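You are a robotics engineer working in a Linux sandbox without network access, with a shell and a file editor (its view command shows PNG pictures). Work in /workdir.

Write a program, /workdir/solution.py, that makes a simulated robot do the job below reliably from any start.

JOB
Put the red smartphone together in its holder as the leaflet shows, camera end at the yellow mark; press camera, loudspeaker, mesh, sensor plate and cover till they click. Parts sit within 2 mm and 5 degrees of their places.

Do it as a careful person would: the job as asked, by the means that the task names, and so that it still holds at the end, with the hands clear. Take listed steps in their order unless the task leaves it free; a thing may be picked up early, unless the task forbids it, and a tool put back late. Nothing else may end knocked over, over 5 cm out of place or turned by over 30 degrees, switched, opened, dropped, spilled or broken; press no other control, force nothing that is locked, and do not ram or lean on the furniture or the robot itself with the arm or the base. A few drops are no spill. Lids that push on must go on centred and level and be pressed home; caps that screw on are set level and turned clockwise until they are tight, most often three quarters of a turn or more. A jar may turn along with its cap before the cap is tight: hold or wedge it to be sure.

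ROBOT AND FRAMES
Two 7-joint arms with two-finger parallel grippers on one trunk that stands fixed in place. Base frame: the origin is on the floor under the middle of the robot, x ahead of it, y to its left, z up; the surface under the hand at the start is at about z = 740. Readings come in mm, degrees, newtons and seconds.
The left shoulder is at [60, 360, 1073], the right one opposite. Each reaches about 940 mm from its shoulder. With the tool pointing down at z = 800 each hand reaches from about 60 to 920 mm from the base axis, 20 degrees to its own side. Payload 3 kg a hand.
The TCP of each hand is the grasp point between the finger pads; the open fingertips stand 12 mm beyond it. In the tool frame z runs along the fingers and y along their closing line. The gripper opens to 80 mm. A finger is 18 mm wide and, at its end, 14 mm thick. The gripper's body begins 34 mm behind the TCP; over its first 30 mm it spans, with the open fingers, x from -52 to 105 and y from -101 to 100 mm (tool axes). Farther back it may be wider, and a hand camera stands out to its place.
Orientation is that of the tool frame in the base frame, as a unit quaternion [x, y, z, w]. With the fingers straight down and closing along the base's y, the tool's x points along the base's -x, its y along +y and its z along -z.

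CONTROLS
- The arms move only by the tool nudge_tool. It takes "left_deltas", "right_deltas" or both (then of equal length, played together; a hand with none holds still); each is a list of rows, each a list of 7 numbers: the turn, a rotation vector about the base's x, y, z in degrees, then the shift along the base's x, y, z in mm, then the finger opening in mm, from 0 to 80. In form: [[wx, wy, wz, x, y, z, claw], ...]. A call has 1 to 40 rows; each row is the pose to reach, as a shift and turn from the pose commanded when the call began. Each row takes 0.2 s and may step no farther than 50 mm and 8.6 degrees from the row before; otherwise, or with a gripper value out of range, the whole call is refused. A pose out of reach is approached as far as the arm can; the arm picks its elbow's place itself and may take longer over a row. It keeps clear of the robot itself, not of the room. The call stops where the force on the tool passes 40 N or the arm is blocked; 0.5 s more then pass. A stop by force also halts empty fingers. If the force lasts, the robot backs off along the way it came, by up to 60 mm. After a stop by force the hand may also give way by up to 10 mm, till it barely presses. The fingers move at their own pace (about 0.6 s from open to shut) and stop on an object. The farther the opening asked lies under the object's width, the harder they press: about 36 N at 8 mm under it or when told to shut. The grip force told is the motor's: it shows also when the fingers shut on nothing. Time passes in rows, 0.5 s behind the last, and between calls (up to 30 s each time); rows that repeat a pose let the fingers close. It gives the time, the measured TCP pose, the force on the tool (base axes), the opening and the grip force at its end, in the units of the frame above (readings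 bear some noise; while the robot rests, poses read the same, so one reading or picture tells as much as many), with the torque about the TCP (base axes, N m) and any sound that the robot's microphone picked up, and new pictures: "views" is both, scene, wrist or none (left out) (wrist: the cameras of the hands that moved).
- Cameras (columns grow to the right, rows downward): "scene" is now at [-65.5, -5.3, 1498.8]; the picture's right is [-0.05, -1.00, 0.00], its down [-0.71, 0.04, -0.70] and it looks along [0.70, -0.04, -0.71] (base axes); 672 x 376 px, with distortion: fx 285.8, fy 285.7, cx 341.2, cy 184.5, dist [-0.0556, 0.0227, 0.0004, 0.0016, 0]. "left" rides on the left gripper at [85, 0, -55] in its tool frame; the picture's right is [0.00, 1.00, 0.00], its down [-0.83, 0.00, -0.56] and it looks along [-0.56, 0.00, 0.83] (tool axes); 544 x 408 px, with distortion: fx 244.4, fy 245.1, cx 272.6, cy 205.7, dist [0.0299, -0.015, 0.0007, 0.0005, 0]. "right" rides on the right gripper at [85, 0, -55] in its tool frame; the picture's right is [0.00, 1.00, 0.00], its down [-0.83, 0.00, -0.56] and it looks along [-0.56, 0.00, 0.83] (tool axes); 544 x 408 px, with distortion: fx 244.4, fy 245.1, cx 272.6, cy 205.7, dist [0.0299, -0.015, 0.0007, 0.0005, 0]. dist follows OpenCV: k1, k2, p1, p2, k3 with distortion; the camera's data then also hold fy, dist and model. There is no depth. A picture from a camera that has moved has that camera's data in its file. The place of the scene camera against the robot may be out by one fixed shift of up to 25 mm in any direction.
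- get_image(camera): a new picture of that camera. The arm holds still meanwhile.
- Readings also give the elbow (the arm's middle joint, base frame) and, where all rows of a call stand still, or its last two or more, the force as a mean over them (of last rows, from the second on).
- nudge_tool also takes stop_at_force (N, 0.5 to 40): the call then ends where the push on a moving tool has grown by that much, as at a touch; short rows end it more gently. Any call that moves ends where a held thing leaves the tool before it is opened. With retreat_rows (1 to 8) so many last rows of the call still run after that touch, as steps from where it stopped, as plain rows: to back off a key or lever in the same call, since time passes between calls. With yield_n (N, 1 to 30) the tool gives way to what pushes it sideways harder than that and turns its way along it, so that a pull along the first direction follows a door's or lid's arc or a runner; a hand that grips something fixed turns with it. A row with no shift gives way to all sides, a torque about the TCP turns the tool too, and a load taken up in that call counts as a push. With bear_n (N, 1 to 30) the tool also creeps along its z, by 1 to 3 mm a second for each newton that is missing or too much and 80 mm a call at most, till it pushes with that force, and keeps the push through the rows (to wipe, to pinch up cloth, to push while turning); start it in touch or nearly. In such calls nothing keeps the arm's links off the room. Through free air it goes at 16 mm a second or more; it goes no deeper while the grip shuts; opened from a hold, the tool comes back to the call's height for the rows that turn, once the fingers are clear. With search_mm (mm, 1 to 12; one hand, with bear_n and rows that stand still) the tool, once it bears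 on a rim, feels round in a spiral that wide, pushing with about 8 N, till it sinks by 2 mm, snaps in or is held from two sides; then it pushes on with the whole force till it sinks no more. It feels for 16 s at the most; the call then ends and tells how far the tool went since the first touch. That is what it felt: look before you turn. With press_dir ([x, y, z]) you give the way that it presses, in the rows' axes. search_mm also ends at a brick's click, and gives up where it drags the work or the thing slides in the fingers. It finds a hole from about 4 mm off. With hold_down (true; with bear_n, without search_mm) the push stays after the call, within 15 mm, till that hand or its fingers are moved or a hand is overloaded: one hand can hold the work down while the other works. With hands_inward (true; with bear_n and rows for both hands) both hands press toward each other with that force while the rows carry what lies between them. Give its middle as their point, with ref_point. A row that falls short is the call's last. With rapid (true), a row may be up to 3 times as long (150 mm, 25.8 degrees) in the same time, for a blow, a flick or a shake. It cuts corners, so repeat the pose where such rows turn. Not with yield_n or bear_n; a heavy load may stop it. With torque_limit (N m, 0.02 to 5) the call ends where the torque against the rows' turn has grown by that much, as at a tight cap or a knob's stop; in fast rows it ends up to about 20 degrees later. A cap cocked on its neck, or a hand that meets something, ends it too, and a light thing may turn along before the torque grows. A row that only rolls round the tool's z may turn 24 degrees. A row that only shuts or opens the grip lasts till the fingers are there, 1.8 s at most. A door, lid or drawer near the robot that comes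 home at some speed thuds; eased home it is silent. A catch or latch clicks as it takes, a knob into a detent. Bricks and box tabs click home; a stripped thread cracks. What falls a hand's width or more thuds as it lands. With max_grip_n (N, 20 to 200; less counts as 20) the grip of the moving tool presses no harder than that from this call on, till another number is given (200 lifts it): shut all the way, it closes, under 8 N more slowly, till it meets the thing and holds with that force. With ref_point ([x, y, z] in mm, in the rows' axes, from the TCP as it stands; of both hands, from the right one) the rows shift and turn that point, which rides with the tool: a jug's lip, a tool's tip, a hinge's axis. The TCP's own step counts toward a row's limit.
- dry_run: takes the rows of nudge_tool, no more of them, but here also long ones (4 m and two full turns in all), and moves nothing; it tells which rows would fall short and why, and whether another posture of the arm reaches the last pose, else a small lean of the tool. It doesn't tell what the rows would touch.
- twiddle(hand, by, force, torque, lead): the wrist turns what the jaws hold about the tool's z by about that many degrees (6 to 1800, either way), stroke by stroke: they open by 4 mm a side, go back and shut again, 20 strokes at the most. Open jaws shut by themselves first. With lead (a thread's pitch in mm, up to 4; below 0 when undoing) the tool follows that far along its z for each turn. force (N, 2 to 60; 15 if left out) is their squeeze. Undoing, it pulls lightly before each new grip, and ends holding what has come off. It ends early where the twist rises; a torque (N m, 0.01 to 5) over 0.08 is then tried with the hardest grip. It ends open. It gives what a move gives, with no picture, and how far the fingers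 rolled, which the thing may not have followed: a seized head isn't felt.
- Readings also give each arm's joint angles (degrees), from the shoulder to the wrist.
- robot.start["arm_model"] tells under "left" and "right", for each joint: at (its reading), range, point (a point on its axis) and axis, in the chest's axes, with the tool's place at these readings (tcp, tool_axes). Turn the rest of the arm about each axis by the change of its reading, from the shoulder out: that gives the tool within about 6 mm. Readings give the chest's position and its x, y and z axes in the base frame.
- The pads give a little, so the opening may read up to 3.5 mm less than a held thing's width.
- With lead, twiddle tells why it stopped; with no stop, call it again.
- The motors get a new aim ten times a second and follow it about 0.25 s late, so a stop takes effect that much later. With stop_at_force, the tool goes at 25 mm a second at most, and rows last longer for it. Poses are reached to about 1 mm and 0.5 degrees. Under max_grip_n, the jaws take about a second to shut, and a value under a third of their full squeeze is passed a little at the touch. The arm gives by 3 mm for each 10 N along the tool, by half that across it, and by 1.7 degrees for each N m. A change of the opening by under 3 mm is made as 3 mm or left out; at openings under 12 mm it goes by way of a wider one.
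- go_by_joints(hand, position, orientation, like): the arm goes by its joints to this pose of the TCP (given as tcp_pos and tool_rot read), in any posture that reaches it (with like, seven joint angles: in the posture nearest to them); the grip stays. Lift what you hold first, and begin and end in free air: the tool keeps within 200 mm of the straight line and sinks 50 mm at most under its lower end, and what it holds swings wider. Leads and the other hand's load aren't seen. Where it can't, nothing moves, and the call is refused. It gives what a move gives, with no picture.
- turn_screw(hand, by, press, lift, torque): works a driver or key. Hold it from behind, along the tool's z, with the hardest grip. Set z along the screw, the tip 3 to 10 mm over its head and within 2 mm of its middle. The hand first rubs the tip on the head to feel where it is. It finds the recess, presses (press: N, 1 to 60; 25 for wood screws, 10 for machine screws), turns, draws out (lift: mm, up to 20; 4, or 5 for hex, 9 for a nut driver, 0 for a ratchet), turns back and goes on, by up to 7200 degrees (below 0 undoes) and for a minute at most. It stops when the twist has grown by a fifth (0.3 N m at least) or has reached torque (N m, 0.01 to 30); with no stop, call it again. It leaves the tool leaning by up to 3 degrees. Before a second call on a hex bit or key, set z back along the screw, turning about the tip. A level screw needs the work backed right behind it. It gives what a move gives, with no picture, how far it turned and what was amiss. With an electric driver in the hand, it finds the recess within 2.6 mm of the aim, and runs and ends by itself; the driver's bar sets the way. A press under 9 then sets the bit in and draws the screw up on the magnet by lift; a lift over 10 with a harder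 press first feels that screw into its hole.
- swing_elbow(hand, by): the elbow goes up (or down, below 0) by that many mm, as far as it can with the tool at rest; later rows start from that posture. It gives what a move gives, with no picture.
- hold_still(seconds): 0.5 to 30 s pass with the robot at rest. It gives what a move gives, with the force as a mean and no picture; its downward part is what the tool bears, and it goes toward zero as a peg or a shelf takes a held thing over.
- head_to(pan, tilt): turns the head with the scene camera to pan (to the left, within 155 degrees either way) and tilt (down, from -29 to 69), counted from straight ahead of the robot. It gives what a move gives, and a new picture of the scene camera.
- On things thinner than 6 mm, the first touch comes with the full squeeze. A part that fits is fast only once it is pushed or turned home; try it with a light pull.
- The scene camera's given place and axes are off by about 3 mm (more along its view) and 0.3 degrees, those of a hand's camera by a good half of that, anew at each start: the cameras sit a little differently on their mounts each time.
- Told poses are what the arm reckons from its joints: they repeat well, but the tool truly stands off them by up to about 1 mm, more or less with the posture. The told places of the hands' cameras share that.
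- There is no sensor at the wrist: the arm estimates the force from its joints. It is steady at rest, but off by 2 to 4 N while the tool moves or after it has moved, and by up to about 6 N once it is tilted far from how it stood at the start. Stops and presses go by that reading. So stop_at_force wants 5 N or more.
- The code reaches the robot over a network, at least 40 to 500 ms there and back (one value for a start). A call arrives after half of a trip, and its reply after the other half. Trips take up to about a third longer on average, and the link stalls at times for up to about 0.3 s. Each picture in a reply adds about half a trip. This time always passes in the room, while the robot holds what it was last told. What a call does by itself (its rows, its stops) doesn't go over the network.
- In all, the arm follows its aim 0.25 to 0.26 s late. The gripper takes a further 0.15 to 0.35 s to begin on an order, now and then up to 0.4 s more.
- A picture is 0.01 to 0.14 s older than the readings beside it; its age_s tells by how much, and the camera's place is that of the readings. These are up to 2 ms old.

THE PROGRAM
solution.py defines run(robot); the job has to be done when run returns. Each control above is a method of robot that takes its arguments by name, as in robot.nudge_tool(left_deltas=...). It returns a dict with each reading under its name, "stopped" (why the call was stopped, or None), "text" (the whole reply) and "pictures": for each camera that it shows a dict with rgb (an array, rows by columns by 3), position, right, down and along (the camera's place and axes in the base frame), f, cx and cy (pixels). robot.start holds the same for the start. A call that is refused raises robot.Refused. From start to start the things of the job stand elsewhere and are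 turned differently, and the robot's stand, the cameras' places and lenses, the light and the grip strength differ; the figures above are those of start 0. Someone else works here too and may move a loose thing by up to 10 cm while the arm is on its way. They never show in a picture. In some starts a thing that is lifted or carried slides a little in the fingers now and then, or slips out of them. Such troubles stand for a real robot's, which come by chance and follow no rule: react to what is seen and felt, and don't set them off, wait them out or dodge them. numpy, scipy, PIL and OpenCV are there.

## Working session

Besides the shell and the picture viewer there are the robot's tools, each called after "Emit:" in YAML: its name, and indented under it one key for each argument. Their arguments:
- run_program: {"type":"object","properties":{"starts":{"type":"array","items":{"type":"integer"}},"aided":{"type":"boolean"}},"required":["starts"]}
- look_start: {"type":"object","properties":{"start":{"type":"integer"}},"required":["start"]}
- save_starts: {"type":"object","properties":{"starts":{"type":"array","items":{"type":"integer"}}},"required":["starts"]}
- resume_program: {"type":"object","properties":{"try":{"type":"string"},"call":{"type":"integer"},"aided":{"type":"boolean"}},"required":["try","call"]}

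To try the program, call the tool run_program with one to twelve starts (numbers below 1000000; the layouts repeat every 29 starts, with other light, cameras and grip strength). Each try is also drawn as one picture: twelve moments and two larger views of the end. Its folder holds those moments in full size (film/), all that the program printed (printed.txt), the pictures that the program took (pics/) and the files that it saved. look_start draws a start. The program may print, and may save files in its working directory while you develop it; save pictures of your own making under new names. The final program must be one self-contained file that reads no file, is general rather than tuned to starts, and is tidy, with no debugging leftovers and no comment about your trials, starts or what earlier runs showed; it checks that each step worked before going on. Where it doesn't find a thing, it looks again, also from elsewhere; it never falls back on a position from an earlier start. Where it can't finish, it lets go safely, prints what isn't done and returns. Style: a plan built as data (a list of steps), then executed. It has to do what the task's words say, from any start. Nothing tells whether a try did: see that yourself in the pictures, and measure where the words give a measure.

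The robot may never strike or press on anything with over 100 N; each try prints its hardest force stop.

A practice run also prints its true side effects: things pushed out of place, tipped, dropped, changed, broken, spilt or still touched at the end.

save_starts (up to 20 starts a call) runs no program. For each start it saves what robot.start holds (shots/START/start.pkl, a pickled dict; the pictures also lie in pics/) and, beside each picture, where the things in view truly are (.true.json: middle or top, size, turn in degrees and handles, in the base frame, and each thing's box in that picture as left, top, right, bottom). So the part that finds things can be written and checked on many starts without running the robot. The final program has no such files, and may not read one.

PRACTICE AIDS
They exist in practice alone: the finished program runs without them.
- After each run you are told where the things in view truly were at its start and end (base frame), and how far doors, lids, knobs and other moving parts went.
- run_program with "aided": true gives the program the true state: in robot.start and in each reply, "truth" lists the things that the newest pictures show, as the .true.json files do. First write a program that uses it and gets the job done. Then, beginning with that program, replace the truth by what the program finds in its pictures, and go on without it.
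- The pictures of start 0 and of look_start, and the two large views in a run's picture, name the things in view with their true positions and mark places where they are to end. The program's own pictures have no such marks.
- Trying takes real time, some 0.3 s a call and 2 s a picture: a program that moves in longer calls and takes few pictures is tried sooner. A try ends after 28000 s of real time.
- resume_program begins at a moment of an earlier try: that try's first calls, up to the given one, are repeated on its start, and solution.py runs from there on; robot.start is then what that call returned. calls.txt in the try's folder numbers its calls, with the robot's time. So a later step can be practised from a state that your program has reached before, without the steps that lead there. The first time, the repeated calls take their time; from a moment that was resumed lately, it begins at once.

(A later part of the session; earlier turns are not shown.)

Emit:
run_program:
  starts: [7,17]
  aided: true

```text
start 7: the program ran to its end; ended at 1688 s after 608 calls; force stops 0; side effects: none; picture: runs/026_start7/film.png
truly, at the start (base frame, mm): compact phone frame middle [733.0, 173.0, 752.0], turned -84.0 degrees; earpiece middle [683.0, -241.0, 752.0], turned -79.0 degrees; vibration motor middle [633.0, -248.0, 752.0], turned -85.0 degrees; charging port board middle [734.0, -234.0, 752.0], turned -85.0 degrees; small main board middle [839.0, -220.0, 752.0], turned -80.0 degrees; compact battery middle [812.0, -141.0, 753.0], turned -84.0 degrees; twin camera middle [739.0, -151.0, 753.0], turned -86.0 degrees; loudspeaker middle [684.0, -158.0, 752.0], turned -79.0 degrees; slotted speaker mesh middle [628.0, -166.0, 751.0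], turned -82.0 degrees; fingerprint sensor plate middle [786.0, -227.0, 750.0], turned -84.0 degrees; compact back cover middle [619.0, 57.0, 747.0], turned 126.0 degrees; parts mat middle [736.0, 129.0, 745.0], turned -86.0 degrees; new small screen middle [640.0, -370.0, 752.0], turned -90.0 degrees; parts mat middle [728.0, -370.0, 745.0], turned -90.0 degrees; parts mat middle [729.0, -195.0, 745.0], turned -82.0 degrees; keypad middle [712.0, -505.0, 762.0], turned -90.0 degrees
truly, at the end (base frame, mm): compact phone frame middle [748.0, -30.0, 754.0], turned -90.0 degrees; compact back cover middle [748.0, -30.0, 759.0], turned -90.0 degrees; new small screen middle [640.0, -370.0, 752.0], turned -90.0 degrees; keypad middle [712.0, -505.0, 762.0], turned -90.0 degrees; front cover middle [738.0, -505.0, 760.0], turned -90.0 degrees; parts mat middle [728.0, -370.0, 745.0], turned -90.0 degrees; cracked small screen middle [764.0, -505.0, 760.0], turned -90.0 degrees; red scrap tray middle [738.0, -635.0, 751.0], turned -90.0 degrees; parts mat middle [729.0, -195.0, 745.0], turned -82.0 degrees
port board: the fingers did not get down beside it; trying again
calls 608 real 1088

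start 17: the program ran to its end; ended at 3646 s after 965 calls; force stops 5, the hardest at 47 N; side effects: none; picture: runs/026_start17/film.png
truly, at the start (base frame, mm): compact phone frame middle [750.0, 188.0, 752.0], turned -91.0 degrees; earpiece middle [642.0, -252.0, 752.0], turned -88.0 degrees; vibration motor middle [592.0, -251.0, 752.0], turned -94.0 degrees; charging port board middle [694.0, -254.0, 752.0], turned -94.0 degrees; small main board middle [800.0, -256.0, 752.0], turned -89.0 degrees; compact battery middle [786.0, -174.0, 753.0], turned -93.0 degrees; twin camera middle [712.0, -172.0, 753.0], turned -95.0 degrees; loudspeaker middle [656.0, -171.0, 752.0], turned -88.0 degrees; slotted speaker mesh middle [600.0, -169.0, 751.0], turned -91.0 degrees; fingerprint sensor plate middle [746.0, -255.0, 750.0], turned -93.0 degrees; compact back cover middle [670.0, 80.0, 747.0], turned -114.0 degrees; new small screen middle [640.0, -370.0, 752.0], turned -90.0 degrees; parts mat middle [748.0, 144.0, 745.0], turned -93.0 degrees; parts mat middle [728.0, -370.0, 745.0], turned -90.0 degrees; parts mat middle [695.0, -214.0, 745.0], turned -91.0 degrees; keypad middle [712.0, -505.0, 762.0], turned -90.0 degrees
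truly, at the end (base frame, mm): compact phone frame middle [748.0, -30.0, 754.0], turned -90.0 degrees; earpiece middle [626.0, -29.0, 742.0], turned 88.0 degrees; vibration motor middle [629.0, -31.0, 747.0], turned 91.0 degrees; charging port board middle [661.0, -195.0, 745.0], turned -121.0 degrees; small main board middle [800.0, -256.0, 752.0], turned -89.0 degrees; compact battery middle [786.0, -174.0, 753.0], turned -93.0 degrees; twin camera middle [800.0, -16.0, 759.0], turned -89.0 degrees; loudspeaker middle [603.0, -28.0, 742.0], turned 134.0 degrees; slotted speaker mesh middle [693.0, -43.0, 757.0], turned 89.0 degrees; fingerprint sensor plate middle [746.0, -255.0, 750.0], turned -93.0 degrees; compact back cover middle [670.0, 80.0, 747.0], turned -114.0 degrees; new small screen middle [640.0, -370.0, 752.0], turned -90.0 degrees; keypad middle [712.0, -505.0, 762.0], turned -90.0 degrees; front cover middle [738.0, -505.0, 760.0], turned -90.0 degrees; parts mat middle [728.0, -370.0, 745.0], turned -90.0 degrees; cracked small screen middle [764.0, -505.0, 760.0], turned -90.0 degrees
camera: the fingers did not get down beside it; trying again
camera: the right arm stopped in row 3 (right hand): the held thing left the tool; trying again
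camera: the right arm stopped in row 3 (right hand): the held thing left the tool; trying again
FAILED the earpiece was not found [625.0, -29.0, 742.0] 88.0 180
FAILED the motor was not found [626.0, -29.0, 747.0] 92.0 180
loudspeaker: the right arm stopped in row 4 (right hand): the held thing left the tool; trying again
loudspeaker: the fingers closed to 0.0 mm on it; trying again
FAILED the loudspeaker was not found [603.0, -28.0, 742.0] 134.0 180
mesh: the left arm stopped in row 3 (left hand): the held thing left the tool; trying again
mesh: the fingers did not get down beside it; trying again
mesh: the right arm stopped in row 2 (right hand): the force on the tool passed its limit at 42 N (the readings are from after the stop); trying again
mesh: the fingers did not get down beside it; trying again
FAILED the mesh cannot be gripped where it lies [693.0, -43.0, 757.0] 89.0 0
Stopped: the right arm stopped in row 8 (right hand): the held thing left the tool. Not done: earpiece, motor, loudspeaker, mesh, port board, main board, sensor plate, battery, cover.
calls 965 real 2488
```

```bash
cd /workdir && wc -l src/*.py && cat mk.sh f.sh && cat src/a_head.py
```

```text
  241 src/a_head.py
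  204 src/b1_vision.py
   76 src/b2_spot.py
  177 src/c_arm.py
  121 src/d_plan.py
  608 src/e_job.py
 1427 total
#!/bin/bash
# mk.sh experiment.py  -> development build
cat src/[a-e]*.py devhooks.py "$@" > solution.py
#!/bin/bash
# f.sh run part lines [extra-exclude]
sed -n "/===== $2/,\$p" runs/$1/trace.txt | grep -v "spot\|phone\|sighted\|turned${4:+\|$4}" | sed 's/  */ /g; s/\.0\([],]\)/\1/g; s/\. / /g; s/\.\]/]/g' | cut -c1-150 | head -$3
"""Assemble the red smartphone in its holder, in the order of the leaflet.

Every thing is known as a small 3-D model. A thing is found by drawing its model
into the hand camera's picture and moving it till drawing and picture agree. Each
part is measured where it lies, again in the fingers over its place, and once more
after it has been let go.

Units are mm, degrees and newtons; poses are 4 x 4 matrices in the base frame.
A thing's own axes: y toward the phone's camera end, x to the right of that, z up
from its foot.
"""
from collections import namedtuple
from functools import cache
from itertools import product

import cv2
import numpy as np
from scipy import fft
from scipy.spatial.transform import Rotation

inv = np.linalg.inv


# ---------------------------------------------------------------- poses

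def move(shift=(0, 0, 0), turn=(0, 0, 0)):
    """The pose with this shift and this rotation vector."""
    pose = np.eye(4)
    pose[:3, :3] = Rotation.from_rotvec(np.array(turn, float), degrees=True).as_matrix()
    pose[:3, 3] = shift
    return pose


def level(place, yaw=0.0):
    return move(place, (0, 0, yaw))


def turn_of(pose):
    return Rotation.from_matrix(pose[:3, :3]).as_rotvec(degrees=True)


def gap_between(a, b):
    """Shift and turn from pose a to pose b, in the axes of a."""
    step = inv(a) @ b
    return np.r_[step[:3, 3], turn_of(step)]


def yaw_of(pose):
    return np.degrees(np.arctan2(pose[1, 0] - pose[0, 1], pose[0, 0] + pose[1, 1]))


def heading(vector):
    return np.degrees(np.arctan2(vector[1], vector[0]))


def tilt_of(pose):
    return np.degrees(np.arccos(np.clip(pose[2, 2], -1, 1)))


def wrap(angle):
    return (angle + 180) % 360 - 180


def raised(pose, by):
    return move((0, 0, by)) @ pose


def carry(pose, points):
    return np.asarray(points, float) @ pose[:3, :3].T + pose[:3, 3]


# ---------------------------------------------------------------- models

COLOURS = {
    'black': (24, 25, 28), 'soot': (16, 17, 20), 'slate': (36, 37, 42), 'grey': (90, 88, 95),
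    'silver': (135, 132, 136), 'white': (160, 157, 162), 'glass': (25, 26, 38),
    'orange': (120, 72, 40), 'gold': (150, 115, 62), 'brass': (115, 78, 35),
    'green': (32, 70, 50), 'moss': (20, 42, 32), 'navy': (22, 32, 55), 'blue': (30, 46, 80),
    'yellow': (150, 128, 42), 'red': (100, 30, 38), 'rose': (112, 45, 58), 'flank': (50, 55, 60)}


def outline(x, y, width, length, radius, z):
    """Corners of a level rectangle with rounded corners."""
    radius = min(radius, width / 2 - 1e-3, length / 2 - 1e-3)
    arc = np.radians([0, 22.5, 45, 67.5, 90] if radius > 0 else [45])
    return [[x + sx * (width / 2 - radius) + radius * np.cos(a + k * np.pi / 2),
             y + sy * (length / 2 - radius) + radius * np.sin(a + k * np.pi / 2), z]
            for k, (sx, sy) in enumerate([(1, 1), (-1, 1), (-1, -1), (1, -1)]) for a in arc]


def block(x, y, width, length, radius, z0, z1, top, side=None):
    """A block as patches: each is a colour and the corners of a convex body."""
    foot, lid = (outline(x, y, width, length, radius, z) for z in (z0, z1))
    return [(colour, corners) for colour, corners in ((side, foot + lid), (top, lid)) if colour]


def disc(x, y, diameter, z0, z1, top, side=None):
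    return block(x, y, diameter, diameter, diameter, z0, z1, top, side)


def wall(x, y, width, length, z0, z1, peak):
    """A black wall whose top slopes up to a ridge."""
    inset = min(width, length) - 0.01
    return [('black', outline(x, y, width, length, 0, z0) + outline(x, y, width, length, 0, z1)
             + outline(x, y, width - inset, length - inset, 0, peak))]


Box = namedtuple('Box', 'pose size')    # the pose is that of its top


def box_round(patches):
    corners = np.vstack([corners for _, corners in patches])
    low, high = corners.min(axis=0), corners.max(axis=0)
    return Box(move((*(low + high)[:2] / 2, high[2])), (high - low)[:2])


class Model:
    """A thing's size (width, length, height), its patches, lowest first, and boxes round its blocks."""

    def __init__(self, size, blocks, symmetric=False, glossy=False):
        self.size, self.symmetric = np.array(size, float), symmetric
        self.tint = np.eye(3, dtype=np.float32) - 0.27 * glossy    # takes most of the brightness out of a colour
        self.patches = [(colour, np.array(corners, float)) for block in blocks for colour, corners in block]
        heights = np.vstack([corners for _, corners in self.patches])[:, 2]
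        self.foot, self.top = heights.min(), heights.max()
        self.blocks, self.boxes = blocks, [box_round(block) for block in blocks]
        self.small = self.size[:2].min() < 30       # it may roll over when it falls
        self.roll, self.upright = 0, np.eye(4)

    @cache
    def rolled(self, roll):
        """The thing on its side (90) or on its back (180), with its long side along y."""
        turn = move(turn=(0, roll, 0)) @ level((0, 0, 0), 90 * (self.size[0] > self.size[1]))
        size = np.abs(turn[:3, :3] @ self.size)
        upright = raised(turn @ move((0, 0, -self.size[2] / 2)), size[2] / 2)
        blocks = []
        for patches in self.blocks:
            if np.ptp(np.array(patches[0][1])[:, 2]) > 0:
                body = carry(upright, patches[0][1])
                blocks.append([(patches[0][0], body), (patches[-1][0], body[body[:, 2] > body[:, 2].max() - 0.4])])
        other = Model(size, sorted(blocks, key=lambda block: block[1][1][:, 2].max()), self.symmetric)
        other.roll, other.upright = roll, upright
        return other


SIDES = (-1, 1)
FLOOR = 3.0                 # the pockets' floor over the frame's foot
RIDGE = 1.8                 # the pockets' walls over their floor
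HOLDER_TOP = 12.0           # over the table
MAT_TOP = 3.0
PLINTH_TOP = 10.0


def pocket_wall(x, y, width, length):
    return wall(x, y, width, length, FLOOR, FLOOR + 0.6, FLOOR + RIDGE)


MODELS = {
    'holder': Model((110.8, 158.8, 0.0), [
        block(0, 0, 110.8, 158.8, 5, -HOLDER_TOP, 0, 'blue', 'flank'),
        block(0, 73.8, 30.1, 7.1, 0, 0, 0.1, 'yellow'),
        *[disc(46 * a, 68 * b, 5.9, 0, 1, 'white') for a in SIDES for b in SIDES],
        *[wall(x * a, y * b, *size, 0, 4.7, 8.3) for a in SIDES for b in SIDES
          for x, y, size in ((31.9, 58.5, (4.8, 17.8)), (25.4, 65.0, (17.8, 4.8)))]]),
    'frame': Model((58.0, 124.0, FLOOR), [
        block(0, 0, 58, 124, 8.1, 0, 1.6, 'slate', 'flank'),
        block(0, 0, 54.4, 120.6, 6.2, 1.6, FLOOR, 'grey', 'slate'),
        block(-9, -9.7, 22, 40, 0, FLOOR, FLOOR, 'soot'),
        block(14, -9.7, 7, 54, 0, FLOOR, FLOOR, 'orange'),
        *[pocket_wall(0, 59.65 * a, 44, 1.1) for a in SIDES],
        *[pocket_wall(26.65 * a, 0, 1.1, 110) for a in SIDES],
        *[pocket_wall(0, y, 53.3, 2) for y in (44.5, 19.7, -39.1)],
        *[pocket_wall(25.4 * a, 32.1, 2, 24.8) for a in SIDES],
        *[pocket_wall(x, 52.1, 2, 15.1) for x in (-0.3, 13.85)],
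        pocket_wall(0.3, -49.4, 2, 20.5)]),
    'camera': Model((23.8, 12.8, 4.4), [
        block(0, 0, 23.8, 12.8, 3.5, 0, 4.4, 'black', 'soot'),
        disc(5.5, 0, 6.6, 4.4, 6.6, 'silver', 'flank'), disc(-5.5, 0, 9.4, 4.4, 6.6, 'silver', 'flank'),
        disc(5.5, 0, 3.5, 6.6, 6.6, 'glass'), disc(-5.5, 0, 6.4, 6.6, 6.6, 'glass')]),
    'earpiece': Model((11.4, 12.8, 5.0), [
        block(0, 0, 11.4, 12.8, 1, 0, 5, 'silver', 'flank'),
        block(0, 0, 2.9, 8.9, 1.2, 5, 5, 'soot')], True),
    'motor': Model((10.4, 12.8, 5.0), [
        block(0, 0, 10.4, 12.8, 3.3, 0, 5, 'gold', 'flank'),
        disc(0, 0, 7.2, 5, 5, 'brass'), disc(0, 0, 5.8, 5, 5, 'gold')], True),
    'loudspeaker': Model((24.0, 18.2, 4.0), [
        block(0, 0, 23.9, 18.1, 3.4, 0, 4, 'slate', 'black'),
        block(0, -4.15, 19, 4.4, 0, 4, 4, 'soot'),
        *[block(0, -4.15 + 3.85 * a, 17.9, 0.9, 0, 4, 4.3, None, 'black') for a in SIDES],
        *[block(10.9 * a, -4.15, 0.9, 5.4, 0, 4, 4.3, None, 'black') for a in SIDES],
        block(0, 4.47, 14.75, 6.7, 0.3, 4, 4.85, 'silver', 'flank')]),
    'mesh': Model((20.0, 5.8, 3.0), [
        block(0, 0, 20, 5.8, 1.35, 0, 3, 'black', 'soot'),
        *[block(2.38 * k, 0, 1.4, 2.6, 0, 3, 3, 'grey') for k in range(-3, 4)]], True),
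    'port board': Model((24.6, 18.2, 4.0), [
        block(0, 0, 24.6, 18.2, 3.2, 0, 1.1, 'moss', 'moss'),
        block(0, 5.43, 22.2, 7.25, 0, 1.1, 3.8, 'green', 'moss'),
        block(-6.36, -5.2, 6.1, 7.3, 0.8, 1.1, 3.9, 'black', 'soot'),
        block(4, -5.2, 9.05, 7.4, 1.2, 1.1, 4.1, 'silver', 'flank'),
        block(3, 5.4, 10.1, 3.2, 0.4, 3.8, 4.3, 'gold')]),
    'main board': Model((48.0, 22.0, 3.5), [
        block(0, 0, 48, 22, 0.8, 0, 1, 'navy', 'navy'),
        block(4.37, 3, 9, 9, 0, 1, 1.5, 'soot', 'soot'),
        block(18.35, 0, 11.15, 19.3, 0.5, 1, 3.5, 'orange', 'slate'),
        block(-13.9, 0, 20.25, 19.3, 0.5, 1, 3.5, 'silver', 'flank')]),
    'sensor plate': Model((51.4, 22.0, 2.2), [
        *[block(25.2 * a, 0, 1, 20.2, 0, -2, 0, None, 'black') for a in SIDES],
        block(0, 0, 51.4, 22, 1.4, 0, 2.2, 'slate', 'black'),
        block(-19.14, 0, 3.57, 16.2, 0, 2.2, 2.2, 'orange'), block(-12, 0, 13, 3.57, 0, 2.2, 2.2, 'orange'),
        block(0, 0, 12.2, 14.2, 5.05, 2.2, 2.65, 'white')]),
    'battery': Model((51.4, 56.0, 5.6), [
        block(0, 0, 51.4, 56, 1.4, 0, 5.6, 'white', 'silver'),
        block(0, 24.9, 51.4, 6.2, 0, 5.6, 5.6, 'orange')]),
    'cover': Model((58.0, 124.0, 9.8), [
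        block(0, 0, 58, 124, 8.1, 0, 9.8, 'red', 'flank'),
        disc(-19, 52.3, 9, 9.8, 9.8, 'black'), disc(-8, 52.3, 6.2, 9.8, 9.8, 'black'),
        block(0, 31.7, 10.8, 14, 4.6, 9.8, 9.8, 'rose')], glossy=True),
}

TIP = 12.0                  # fingertips beyond the TCP
FINGER_WIDTH = 18.0
FINGER_THICK = 14.0
DOWN = move(turn=(0, 180, 0))   # fingers straight down, hand camera on the robot's side
TIPS = move((0, 0, TIP)) @ DOWN  # tool to the point between the fingertips; its z runs back up the fingers


def finger_model(gap):
    """The black pads and the metal behind them, from the point between the fingertips."""
    def patch(colour, side, xs, profile):
        return colour, [[x, side * (gap / 2 + y), z] for x in xs for y, z in profile]

    near, far, low, high = -9.1, 9.95, 2.95, 16.75
    fingers = []
    for a in SIDES:
        pad = patch('black', a, (near, far), [(0.7, low), (9.3, low), (9.3, high), (0.7, high)])
        dome = patch('black', a, (near + 3.6, far - 3.6), [(0, 0.65), (0, 19.05)])
        fingers.append([patch('silver', a, [near], [(7, low), (14, low), (14.15, high), (7, high)]),
                        patch('white', a, (near, far), [(7.3, high), (18.3, high + 9)]),
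                        ('black', pad[1] + dome[1]),
                        patch('slate', a, (near, far), [(0.7, high), (9.3, high)])])
    return Model((FINGER_WIDTH, gap + 2 * FINGER_THICK, high), fingers)
```

```bash
cd /workdir && cat src/e_job.py
```

```text
# ---------------------------------------------------------------- the job

def say(*words):
    pass


class Job:
    """The arms, and what has been seen of the things on the bench."""

    def __init__(self, robot):
        self.robot = robot
        self.arms = [Arm(robot, 'left'), Arm(robot, 'right')]
        self.arm = self.arms[0]     # the arm at work; the other one is parked
        self.holder = None
        self.frame = None           # the frame's pose, once it is in the holder
        self.seated = set()         # the steps that are done
        self.upset = set()          # the steps whose part has had a mishap
        self.first_shots = []       # the bench as it was laid out
        self.sightings = {}         # for each step its part's likely places in the last survey
        self.last_seen = {}
        self.stands = {}            # the blocks on which the parts were laid out
        self.firm_stands = set()    # those of them that were measured closely
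        self.failed = []            # moves that did not work on the part as it lies

    # ------------------------------------------------------------ moving

    def park(self, arm):
        self.travel(arm, arm.rest, height=TABLE + 70)

    def by_turns(self):
        return sorted(self.arms, key=lambda arm: arm is not self.arm)

    def travel(self, arm, tips, opening=None, height=None, **options):
        """Up, over and down; a wide turn is made well away from the leaflet."""
        if arm is not self.arm:
            self.park(self.arm)
            self.arm = arm
        way, stations = gap_between(arm.aim, tips), [arm.aim, tips]
        turning = np.linalg.norm(way[3:]) > 30
        if turning:
            back = self.holder[:3, 1]
            stations[1:1] = [arm.drawn_in(move(-back * max(0, (pose[:3, 3] - self.holder[:3, 3]) @ back - 40)) @ pose)
                             for pose in stations]
        height = height or (TRAVEL if turning or np.linalg.norm(way[:3]) > 80 else HOVER)
        span = max(arm.gap, opening or 0)
        arm.go(*[arm.clear(pose, span, height) for pose in stations], tips, opening=opening, **options)

    def look(self, arm, tips, **options):
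        self.travel(arm, tips, views='wrist', **options)
        return arm.shot()

    def overhead(self, arm, tips, model, pose, opening):
        """The hand, turned as at tips, with its camera over a thing; it leans toward the shoulder where it must."""
        turn = move(turn=turn_of(tips))
        ahead = 65 - np.abs(pose[:3, :3].T @ tips[:3, 0]) @ model.size / 2
        home = np.cross([0, 0, 1], arm.shoulder - pose[:3, 3])
        for lean in range(0, 36, 3):
            view = move(pose[:3, 3], lean * home / np.linalg.norm(home)) @ turn @ move((ahead, 0, 24))
            view = arm.clear(view, opening, HOVER + 4)
            if arm.reaches(view):
                return view
        return arm.clear(raised(tips, 40), opening, HOVER)

    # ------------------------------------------------------------ the holder and the phone in it

    def find_holder(self):
        model, height = MODELS['holder'], TABLE + HOLDER_TOP
        pictures = self.robot.start['pictures']
        for pan in (0, 25, -25, None):
            shot = Shot(pictures['scene'], told_camera(pictures['scene']))
            for lead in spot([(shot, (680, 0))], model, height, 330):
                if lead.score > 0.2 and self.confirm_holder(lead.pose):
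                    return
            if pan is not None:
                self.park(self.arm)
                pictures = self.robot.head_to(pan=pan, tilt=45)['pictures']
        raise LookupError('the holder was not found')

    def confirm_holder(self, guess):
        model = MODELS['holder']
        arm = min(self.arms, key=lambda arm: np.linalg.norm(arm.shoulder - guess[:3, 3]))
        shot = self.look(arm, arm.drawn_in(level(guess[:3, 3] + (-60, 0, 130))))
        near = spot([(shot, guess[:2, 3])], model, guess[2, 3], 50, detail=3)
        if near[0].score < 0.25:
            return False
        ends = [fit([shot], model, near[0].pose @ level((0, 0, 0), flip), [5, 5, 0, 0, 0, 5], blurs=ROUGH)
                for flip in (0, 180)]
        say('holder', near[0].score, [(desc(end.pose), round(end.score, 2)) for end in ends])
        self.holder = max(ends, key=lambda end: end.score).pose
        return True

    def calibrate(self, arm):
        """Find the fingers in pictures with the bench behind them."""
        pictures = []
        for back in (130, 60):
            self.look(arm, level(self.holder[:3, 3] + (-back, 0.3 * arm.shoulder[1], 133)), opening=80)
            pictures.append((arm.reply['pictures'][arm.side], arm.gap))
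        say('calibrated', arm.calibrate(pictures), desc(arm.mount))

    def over_holder(self, pose, margin=0):
        return bool((np.abs(carry(inv(self.holder), pose[:3, 3])[:2]) < MODELS['holder'].size[:2] / 2 + margin).all())

    def seat(self, step):
        return (self.holder if step is FRAME else self.frame) @ move(step.seat)

    def on_bench(self, pose):
        return carry(inv(self.holder), pose[:3, 3])[1] < BACK_OF_BENCH

    def at_seat(self, step, thing):
        off = gap_between(self.seat(step), thing.pose)
        return not thing.model.roll and np.abs(off[:3]).max() < 4 and abs(off[5]) < 12

    def sits(self, step, thing):
        off = gap_between(self.seat(step), thing.pose)
        proud = off[2] + edge_lift(*thing).sum()
        if self.at_seat(step, thing): say('  SITS?', off, 'proud', round(proud, 2))
        return (self.at_seat(step, thing) and np.abs(off[:2]).max() < 1.0 and abs(off[5]) < 3
                and proud < (2.6 if step.clicks else 1.2))

    def phone(self):
        """The holder and what has been put into it, lowest first."""
        return [(MODELS['holder'], self.holder)] + [
            (MODELS[step.part], self.frame @ move(step.seat)) for step in PLAN if step in self.seated]

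    def see_phone(self, shots, in_front):
        """Bring the holder's and the frame's pose up to date."""
        things = self.phone()
        first = 0 if in_front[0][0].size[1] > 100 else 1    # a part as large as the frame leaves only the holder to see
        model, was = things[first]
        found = fit(shots, model, was, [2, 2, 1, 0, 0, 2], things[:first], things[first + 1:] + in_front,
                    blurs=QUICK + (0,))
        say('  phone', first, desc(found.pose), round(found.score, 2))
        self.holder = found.pose @ inv(was) @ self.holder
        if self.seated:
            self.frame = found.pose @ inv(was) @ self.frame

    # ------------------------------------------------------------ finding a part

    def loose(self, but=None):
        """The parts that still lie about, where they were sighted."""
        return [Thing(MODELS[step.part], self.sightings[step][0])
                for step in PLAN if step is not but and step not in self.seated and self.sightings[step]]

    def survey(self, turn=0):
        """Picture the bench from a raster of places, each turn from other ones, and look for all loose parts."""
        shift_x, shift_y, height, lean = [(0, 0, 133, 0), (-60, 60, 100, -15), (50, -50, 110, 0)][turn % 3]
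        views = []
        for arm in self.by_turns():
            for x, y in ((90, -130), (230, -130), (230, 0), (90, 0)):
                place = (-np.sign(arm.shoulder[1]) * (x + shift_x), y + shift_y, height)
                tips = arm.drawn_in(self.holder @ level(place, 90) @ move(turn=(0, lean, 0)))
                if arm.reaches(tips):
                    views.append((self.look(arm, tips, opening=80), carry(tips, (15, 0, -height))))
        leads = []
        for step in (step for step in PLAN if step not in self.seated):
            model, height = MODELS[step.part], TABLE + PLINTH_TOP * (step is not COVER)
            leads += [(lead.score - 0.3 * self.over_holder(lead.pose), step, lead.pose)
                      for lead in spot(views, model, height, 120 + model.size[1] / 2)
                      if lead.score > 0.2 and self.on_bench(lead.pose)]
        self.sightings = {step: [] for step in PLAN}
        for score, step, pose in sorted(leads, key=lambda lead: -lead[0]):
            taken = self.sightings[step] + [thing.pose for thing in self.loose() if thing.model is not MODELS[COVER.part]]
            if all(np.linalg.norm(pose[:2, 3] - other[:2, 3]) > 15 for other in taken):
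                self.sightings[step].append(pose)
                if len(self.sightings[step]) < 3: say('  sighted', step.part, desc(pose)[[0, 1, 5]].round(), round(score, 2))
        return [shot for shot, _ in views]

    def get_to_know_bench(self):
        self.first_shots = self.survey()
        for step, poses in self.sightings.items():
            if poses and step is not COVER:
                self.stands[step] = Box(poses[0], 0.8 * MODELS[step.part].size[:2] + 4)

    def changes(self, step, shots):
        """Places where something new has turned up since the first survey, the plainest first."""
        found = []
        for shot in shots:
            earlier = min(self.first_shots, key=lambda other: np.linalg.norm(other.camera - shot.camera))
            for lead in surprises(shot, earlier, self.phone() + self.loose(step), TABLE + 5):
                ray = shot.camera[:3, 3] - lead.pose[:3, 3]
                higher = move(ray / ray[2] * HOLDER_TOP) @ lead.pose
                found.append(Fit(higher, 0.7 * lead.score) if self.over_holder(higher) else lead)
        places = []
        for pose, score in sorted(found, key=lambda lead: -lead.score):
            if self.on_bench(pose) and all(np.linalg.norm(pose[:2, 3] - other[:2, 3]) > 20 for other in places):
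                places.append(flattened(pose) @ level((0, 0, 0), yaw_of(self.holder)))
                say('  change', desc(pose)[:3].round(), round(score, 2))
        return places

    def leads(self, step):
        """Places at which to look for a part, the likeliest first; the bench is pictured anew when they run out."""
        yield from [self.last_seen[step]] if step in self.last_seen else self.sightings[step][:1]
        self.upset.add(step)
        for turn in range(4):
            changes = self.changes(step, self.survey(turn))
            yield from changes[:1] + self.sightings[step][:1] + changes[1:6] + self.sightings[step][1:turn + 2]
            yield self.seat(step)

    def find(self, step):
        """The part as it lies, and the grip to take it with."""
        for guess in self.leads(step):
            say('lead', desc(guess), 0)
            if (thing := self.examine(step, guess)):
                self.last_seen[step] = thing.pose
                return thing
        raise LookupError(f'the {step.part} was not found')

    def scenery(self, step, shot, place):
        """The known things round a place, lowest first; a lost part must not be mistaken for one of them."""
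        things = self.phone() if self.over_holder(place, 40) else []
        for model, pose in self.loose(step) if step in self.upset else ():
            if np.linalg.norm(pose[:2, 3] - place[:2, 3]) < 25 + model.size.max() / 2:
                found = fit([shot], model, pose, [3, 3, 3, 0, 0, 6], blurs=ROUGH)
                things += [Thing(model, found.pose)] * int(found.score > 0.35)
        return things

    def postures(self, step):
        """The part's model; after a mishap a small part may also lie on its back or on its side."""
        model = MODELS[step.part]
        return [model, model.rolled(180), model.rolled(90)] if step in self.upset and model.small else [model]

    def recognise(self, step, shot, guess, behind):
        """The posture and pose that best suit the picture near the guess, and their score."""
        found = [(0, None)]

        def consider(model, start, spread):
            pose, score = fit([shot], model, start, spread, behind, blurs=ROUGH)
            say('  spot', model.roll, desc(pose), round(score, 2))
            found.append((score - 0.02 * bool(model.roll), Thing(model, pose)))

        def best():
            return max(found, key=lambda one: one[0])

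        if self.at_seat(step, Thing(MODELS[step.part], guess)):
            consider(MODELS[step.part], guess, [3, 3, 0, 4, 4, 8])
        for height in (guess[2, 3], TABLE + MAT_TOP, TABLE + 17):
            if best()[0] > 0.55:
                break
            for model in self.postures(step):
                lead = spot([(shot, guess[:2, 3])], model, height, 25, detail=2, count=1)[0]
                for flip in (0,) if model.symmetric else (0, 180):
                    consider(model, lead.pose @ level((0, 0, 0), flip), [3, 3, 3, 6, 6, 8])
        return best()

    def facing(self, model, pose):
        """The part; of a symmetric one's two poses, the one that is turned more like its seat."""
        backward = model.symmetric and abs(wrap(yaw_of(pose) - yaw_of(self.holder))) > 100
        return Thing(model, pose @ level((0, 0, 0), 180 * backward))

    def examine(self, step, guess):
        """Measure a part from above and from the side, with the hand that is to take it; None if it is not there."""
        thing = self.facing(MODELS[step.part], guess)
        least = 0.42 if thing.model.small else 0.2      # small parts have many look-alikes
        if not (grip := self.choose(step, thing)):
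            return None
        for _ in range(3):
            arm, tips, wide = grip.arm, grip.tips, min(80, (grip.way.width if grip.way else 50) + 30)
            above = self.look(arm, self.overhead(arm, tips, *thing, wide), opening=wide)
            if self.over_holder(thing.pose):
                self.see_phone([above], [thing])
            behind = self.scenery(step, above, thing.pose)
            score, seen = self.recognise(step, above, flattened(thing.pose), behind)
            say('  above', arm.side, seen and seen.model.roll, seen and desc(seen.pose), round(score, 2))
            if score < least - 0.07:
                return None
            tips = move(seen.pose[:3, 3] - thing.pose[:3, 3]) @ tips
            thing = self.facing(seen.model, flattened(seen.pose, thing.pose[2, 3]))
            better = self.choose(step, thing) or grip
            if better.arm is arm and (np.abs(gap_between(grip.tips, better.tips))[[0, 1, 5]] < (12, 12, 25)).all():
                break
            grip = better
        beside = self.look(arm, arm.drawn_in(arm.clear(move((0, 0, -40)) @ tips, wide, HOVER)))
        score, (model, pose) = self.triangulate(step, above, beside, seen)
        say('  both', model.roll, desc(pose), round(score, 2), 'lift', edge_lift(model, pose).round(2))
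        if score < least:
            return None
        thing = self.facing(model, pose)
        if self.at_seat(step, thing):
            return thing
        thing = Thing(model, steadied(*thing))
        on_stand = tilt_of(thing.pose) < 1 and abs(pose[2, 3] - TABLE - PLINTH_TOP) < 2 and not self.over_holder(pose)
        if on_stand and step is not COVER and step not in self.firm_stands | self.upset:
< truncated lines 285-322 >
...rm)

    def choose(self, step, thing):
        """A grip on the part or, where there is none, a fingertip on its top."""
        return self.pinch(step, thing) or self.poke(carry(thing.pose, (0, 0, thing.model.top)))

    def poke(self, point):
        """Shut fingers on a point; they lean where the arm needs that."""
        for leans in ((0, -8, -15), range(20, 41, 5)):
            for arm, lean in product(self.by_turns(), leans):
                tips = (level(point, yaw_of(self.holder) + (-90 if lean > 0 else 90)) @ move(turn=(0, lean, 0))
                        @ move((-LOWEST_EDGE * np.sign(lean), 0, 0)))
                if arm.reaches(tips):
                    return Grip(arm, tips, 0, None, None)
        return None

    def pinch(self, step, thing, limit=np.inf):
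        """The cheapest grip that is free of obstacles and within reach, at best at the part's seat too."""
        (model, pose), best = thing, None
        obstacles, lowest = self.obstacles(step, pose), carry(pose, underside(model))[:, 2].min()
        stances = [pose] + [flattened(pose, lowest - model.foot)] * int(tilt_of(pose) > 4)  # the hand may stay level
        for way, arm, stance in product(ways_to_hold(step, model), self.arms, stances):
            if way.cost >= limit:
                break
            if way.direct and stance is not pose:
                continue
            for cost, grip in self.grips(step, thing, way, arm, stance, obstacles, min(lowest, TABLE + MAT_TOP + 1)):
                if cost < limit and all(np.abs(gap_between(grip.tips, other)).max() > 3 for other in self.failed):
                    best, limit = grip, cost
        return best

    def grips(self, step, thing, way, arm, stance, obstacles, ground):
        """One way of holding a part, with a wide and a narrow opening, each with its cost."""
        model, squared = thing.model, stance @ swung(way)
        planned = way.direct and not way.swing and self.at_seat(step, thing)    # the plan has left room for this grip

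        def least_hinge(place, start):
            angles = [0] if way.across or model.roll else range(start, 11, 2)
            return next((angle for angle in angles if arm.reaches(place @ hinged(model, angle) @ way.hold)), None)

        if (tipped := least_hinge(squared, step.hinge * planned)) is None:
            return
        if way.swing and obstacles.clearance(carry(raised(squared, 2), underside(model))) < 0:
            return
        squared = squared @ hinged(model, tipped)
        tips, askew = squared @ way.hold, np.radians(abs(way.swing))
        hinge = None if not way.direct else 0 if model.roll else least_hinge(self.seat(step), step.hinge)
        cost = way.cost + self.awkwardness(arm, tips) + (DETOUR * way.direct if hinge is None else 0.7 * hinge)
        if planned:
            yield cost + 0.5 * tipped, Grip(arm, tips, way.width + 5, way, hinge)
            return
        for room in (7, 2.5):
            opening = min(80, round(way.width / np.cos(askew) + FINGER_WIDTH * np.tan(askew) + 2 * room))
            points = carry(tips, hand_points(opening, room))
            lift = max(obstacles.lift(points, ground), -way.width * np.sin(np.radians(tipped)))
            depth = bite(model, thing.pose @ swung(way), raised(tips, lift), way.across)
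            risk = (6 - obstacles.clearance(points + (0, 0, lift))) ** 2 + 300 * max(0, 1.75 - depth) + 3 * max(0, lift)
            if depth > 1:
                taken = way._replace(hold=inv(squared) @ raised(tips, lift))
                yield cost + 2 * tipped + 5 * (room < 7) + risk, Grip(arm, raised(tips, lift), opening, taken, hinge)

    # ------------------------------------------------------------ handling

    def in_hand(self, step, arm, shot, behind):
        """Measure the part in the fingers; they centre it and square it, but it may ride up or tip between them."""
        model, held = arm.load
        spread = [0.2, 0, 1.5, 2, 0, 0] if step.across else [0, 0.2, 1.5, 0, 2, 0]
        found = fit([shot], model, shot.tips @ held, spread, behind, held=True)
        say('  held', gap_between(shot.tips @ held, found.pose), round(found.score, 2))
        arm.load = Thing(model, inv(shot.tips) @ found.pose)

    def pick(self, step, thing, grip):
        arm, tips, way = grip.arm, grip.tips, grip.way
        self.failed.append(tips)
        self.travel(arm, arm.clear(tips, grip.opening, HOVER), opening=grip.opening, rest=2)
        down = arm.settle(tips, (0.7, 0.7, 0.3))
        miss = gap_between(arm.tips, tips)
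        say('  at grip', arm.side, desc(way.hold), way.swing, round(grip.opening), grip.hinge, down, miss)
        if miss[2] < -1.6:
            raise Trouble('the fingers did not get down beside it')
        arm.grip(0, max_grip_n=20, views='wrist')
        say('  gap', arm.gap)
        if not 0.8 * way.width - 3 < arm.gap < way.width + 2:
            raise Trouble(f'the fingers closed to {arm.gap:.1f} mm on it')
        arm.load = Thing(thing.model, move((miss[0], 0, miss[2]), (0, miss[4], 0)) @ inv(way.hold))
        if grip.hinge is not None and not thing.model.roll:
            self.in_hand(step, arm, arm.shot(), self.phone() if self.over_holder(thing.pose) else [])
        arm.go(raised(arm.aim, 6), step=3)
        self.begin_afresh()

    def let_go(self, step, arm, room=5):
        """Open, wider if the fingers still press on something, and rise."""
        if arm.load:
            place = arm.tips @ arm.load.pose
            self.last_seen[step] = flattened(place, min(place[2, 3], TABLE + 15) - 1)
        for _ in range(3):
            arm.grip(arm.gap + room)
            if arm.squeeze < 4:
                break
        arm.load = None
        arm.go(arm.clear(raised(arm.aim, 6), arm.gap, HOVER), step=10)

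    def set_down(self, step, arm):
        """Lower whatever the fingers hold till it is borne, and let go."""
        if arm.load:
            arm.grip(0)
            if tilt_of(arm.aim) > 45:
                arm.go(flattened(arm.aim))
            if arm.gap > 2:
                arm.play(arm.line(arm.aim, raised(arm.aim, TABLE - arm.aim[2, 3]), 2.0), stop_at_force=6)
        self.let_go(step, arm, 10)

    def place(self, step, grip):
        arm, model = grip.arm, MODELS[step.part]

        def goal():
            """Fingers that reach deeper than planned let the part go from higher up."""
            lowest = carry(inv(arm.load.pose), [(a * LOWEST_EDGE, 0, 0) for a in SIDES])[:, 2].min()
            return raised(self.seat(step) @ hinged(model, grip.hinge) @ inv(arm.load.pose), max(0, step.height - lowest))

        gap = arm.gap
        above = self.look(arm, self.overhead(arm, goal(), model, self.seat(step), gap))
        self.see_phone([above], [(model, arm.tips @ arm.load.pose)])
        beside = self.look(arm, raised(goal(), 11 if model.size[1] > 100 else 7))
        if abs(arm.gap - gap) > 2:
            raise Trouble('it slipped in the fingers')
        self.in_hand(step, arm, beside, self.phone())
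        self.see_phone([above, beside], [(model, shot.tips @ arm.load.pose) for shot in (above, beside)])
        if arm.settle(raised(goal(), 3.5), (0.3, 0.3, 0.6)):
            arm.settle(raised(goal(), 0.5), (0.3, 0.3, 0.6))
        say('  placed', arm.reply['stopped'], gap_between(self.seat(step) @ hinged(model, grip.hinge), arm.tips @ arm.load.pose))
        self.let_go(step, arm, 14 if step.across else 5)
        self.last_seen[step] = self.seat(step)

    def lay_aside(self, step, arm, lean=0):
        """Lay a part on an empty stand or before the holder, where it can be taken with a better grip."""
        model, held = arm.load
        empty = [self.stands[other] for other in PLAN
                 if other in self.firm_stands and (other is step or other in self.seated) and step not in self.upset]
        places = [stand.pose for stand in empty if (stand.size > np.minimum(model.size[:2] + 8, (40, 90))).all()]
        places += [self.holder @ move((side, -back - model.size[1] / 2, -HOLDER_TOP))
                   for back in (115, 150, 185) for side in (0, -45, 45)]
        for place, turn in product(places, (0, 180, 90, -90)):
            place = place @ level((0, 0, -model.foot), turn)
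            goal = arm.clear(place @ inv(held) @ move(turn=(0, lean, 0)), arm.gap, place[2, 3] + model.foot)
            points = np.vstack([carry(goal, hand_points(round(arm.gap) + 14)), carry(raised(place, 3), underside(model))])
            if arm.reaches(goal) and self.obstacles(step, place).clearance(points) > 5:
                if model.roll or self.pinch(step, self.facing(model, place), 0.7 * DETOUR):
                    break
        else:
            raise Trouble('there is no place to lay it down')
        say('  aside', desc(place))
        self.travel(arm, raised(goal, 8))
        self.set_down(step, arm)

    def hand_over(self, step, giver):
        """Right an overturned part: the other hand takes it from the opposite side."""
        taker = next(arm for arm in self.arms if arm is not giver)
        model, held = giver.load
        middle, side = carry(held, (0, 0, model.size[2] / 2)), np.sign(giver.shoulder[1])
        offer = move(MEETING, (-90 * side, 0, 0))
        accept = offer @ move((2 * middle[0], 0, middle[2] + 4), (180, 0, 0))
        giver.go(giver.clear(giver.aim, giver.gap, TRAVEL), move(MEETING + (0, 60 * side, 0)), offer)
        taker.go(move(MEETING - (0, 150 * side, 0)), accept @ move((0, 0, 40)), opening=giver.gap + 20)
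        taker.go(accept, step=5, stop_at_force=12)
        taker.grip(0, max_grip_n=20)
        say('  handed', giver.gap, taker.gap)
        if abs(taker.gap - giver.gap) > 3:
            taker.grip(giver.gap + 20)
            self.park(taker)
            raise Trouble('the other hand did not get hold of it')
        giver.grip(giver.gap + 20)
        giver.load, taker.load = None, Thing(MODELS[step.part], inv(accept) @ offer @ held @ model.upright)
        giver.go(offer @ move((0, 0, 60)))
        self.travel(taker, move(MEETING))

    def touch_down(self, grip):
        self.travel(grip.arm, raised(grip.tips, 10), opening=0, rest=3)
        grip.arm.go(raised(grip.tips, 3))

    def drag(self, step, thing, grip):
        """Draw a part along under a fingertip, toward a place where it can be gripped."""
        arm, (model, pose) = grip.arm, thing
        obstacles, points = self.obstacles(step, pose), carry(pose, underside(model)) + (0, 0, 1)
        flat, room = flattened(pose, points[:, 2].min() - 1 - model.foot), min(0.5, obstacles.clearance(points))
        for length, turn in product((10, 25, 45, 80), (0, -30, 30, -60, 60, -90, 90, -135, 135, 180)):
            shift = carry(level((0, 0, 0), heading(arm.shoulder - pose[:3, 3]) + turn), (length, 0, 0))
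            swept = np.vstack([points + share * shift for share in (0.25, 0.5, 0.75, 1)])
            tried = any(np.linalg.norm(shift - other[:3, 3]) < 1 for other in self.failed)
            if not tried and obstacles.clearance(swept) >= room and self.pinch(step, Thing(model, move(shift) @ flat)):
                break
        else:
            raise LookupError(f'the {step.part} cannot be gripped where it lies')
        say('  drag', shift)
        self.failed.append(move(shift))
        self.touch_down(grip)
        arm.play([arm.aim] * 4 + arm.line(arm.aim, move(1.3 * shift) @ arm.aim, 4), bear_n=6, press_dir=[0, 0, -1])
        self.last_seen[step] = move(shift) @ flat
        arm.go(raised(arm.tips, 15), step=8)

    def press(self, step):
        """Press on the part with shut fingers till it clicks."""
        if not (grip := self.poke(carry(self.seat(step), (0, 0, MODELS[step.part].top)))):
            raise LookupError(f'the {step.part} is too far away to be pressed')
        self.touch_down(grip)
        for force in (22, 30):
            reply = grip.arm.play([grip.arm.aim] * 10, bear_n=force, press_dir=[0, 0, -1])
            say('  pressed', force, reply['text'].partition('heard')[2][:10], gap_between(grip.tips, grip.arm.tips))
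            if grip.arm.heard_click:
                break
        grip.arm.go(raised(grip.tips, 12), step=8)

    # ------------------------------------------------------------ the steps

    def look_over(self):
        """See that the parts which merely lie in the frame are still in their places."""
        for step in PLAN:
            if step.part in LOOSE_UNDER_COVER:
                self.seated.remove(step)
                self.last_seen[step] = self.seat(step)
                self.do(step)

    def attempt(self, step):
        """Look at the part and do the next thing that it needs; True once it is in its place."""
        thing = self.find(step)
        if self.sits(step, thing):
            if step is FRAME:
                self.frame = flattened(thing.pose, self.holder[2, 3])
            if step.clicks:
                self.press(step)
            if not step.clicks or any(arm.heard_click for arm in self.arms):
                return True
        if not (grip := self.choose(step, Thing(thing.model, steadied(*thing)))):
            raise LookupError(f'the {step.part} is out of reach')
        if not grip.way:
            self.drag(step, thing, grip)
            return False
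        self.pick(step, thing, grip)
        if grip.hinge is None or (step is COVER and self.over_holder(thing.pose)):
            self.lay_aside(step, grip.arm)
        elif thing.model.roll == 90:
            self.lay_aside(step, grip.arm, TOPPLE - lean_and_yaw(grip.way.hold)[0][1])
        elif thing.model.roll == 180:
            self.hand_over(step, grip.arm)
            self.lay_aside(step, self.arm)
        else:
            self.place(step, grip)
        return False

    def begin_afresh(self):
        self.failed = []
        for arm in self.arms:
            arm.heard_click = False

    def do(self, step):
        self.begin_afresh()
        for _ in range(TRIES):
            try:
                if self.attempt(step):
                    self.seated.add(step)
                    return
            except Trouble as trouble:
                print(f'{step.part}: {trouble}; trying again')
                self.upset.add(step)
                for arm in self.arms:
                    if arm.load or arm is self.arm:
                        self.set_down(step, arm)
        raise LookupError(f'the {step.part} could not be seated')


def run(robot):
    job = Job(robot)
    try:
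        for arm in job.arms:
            arm.go(arm.rest)
        job.find_holder()
        for arm in job.arms:
            job.calibrate(arm)
        job.get_to_know_bench()
        for step in PLAN:
            if step is COVER:
                job.look_over()
            job.do(step)
            print(f'{step.part}: in its place')
    except (Trouble, LookupError) as reason:
        print(f"Stopped: {reason}. Not done: {', '.join(step.part for step in PLAN if step not in job.seated)}.")
    job.park(job.arm)
```

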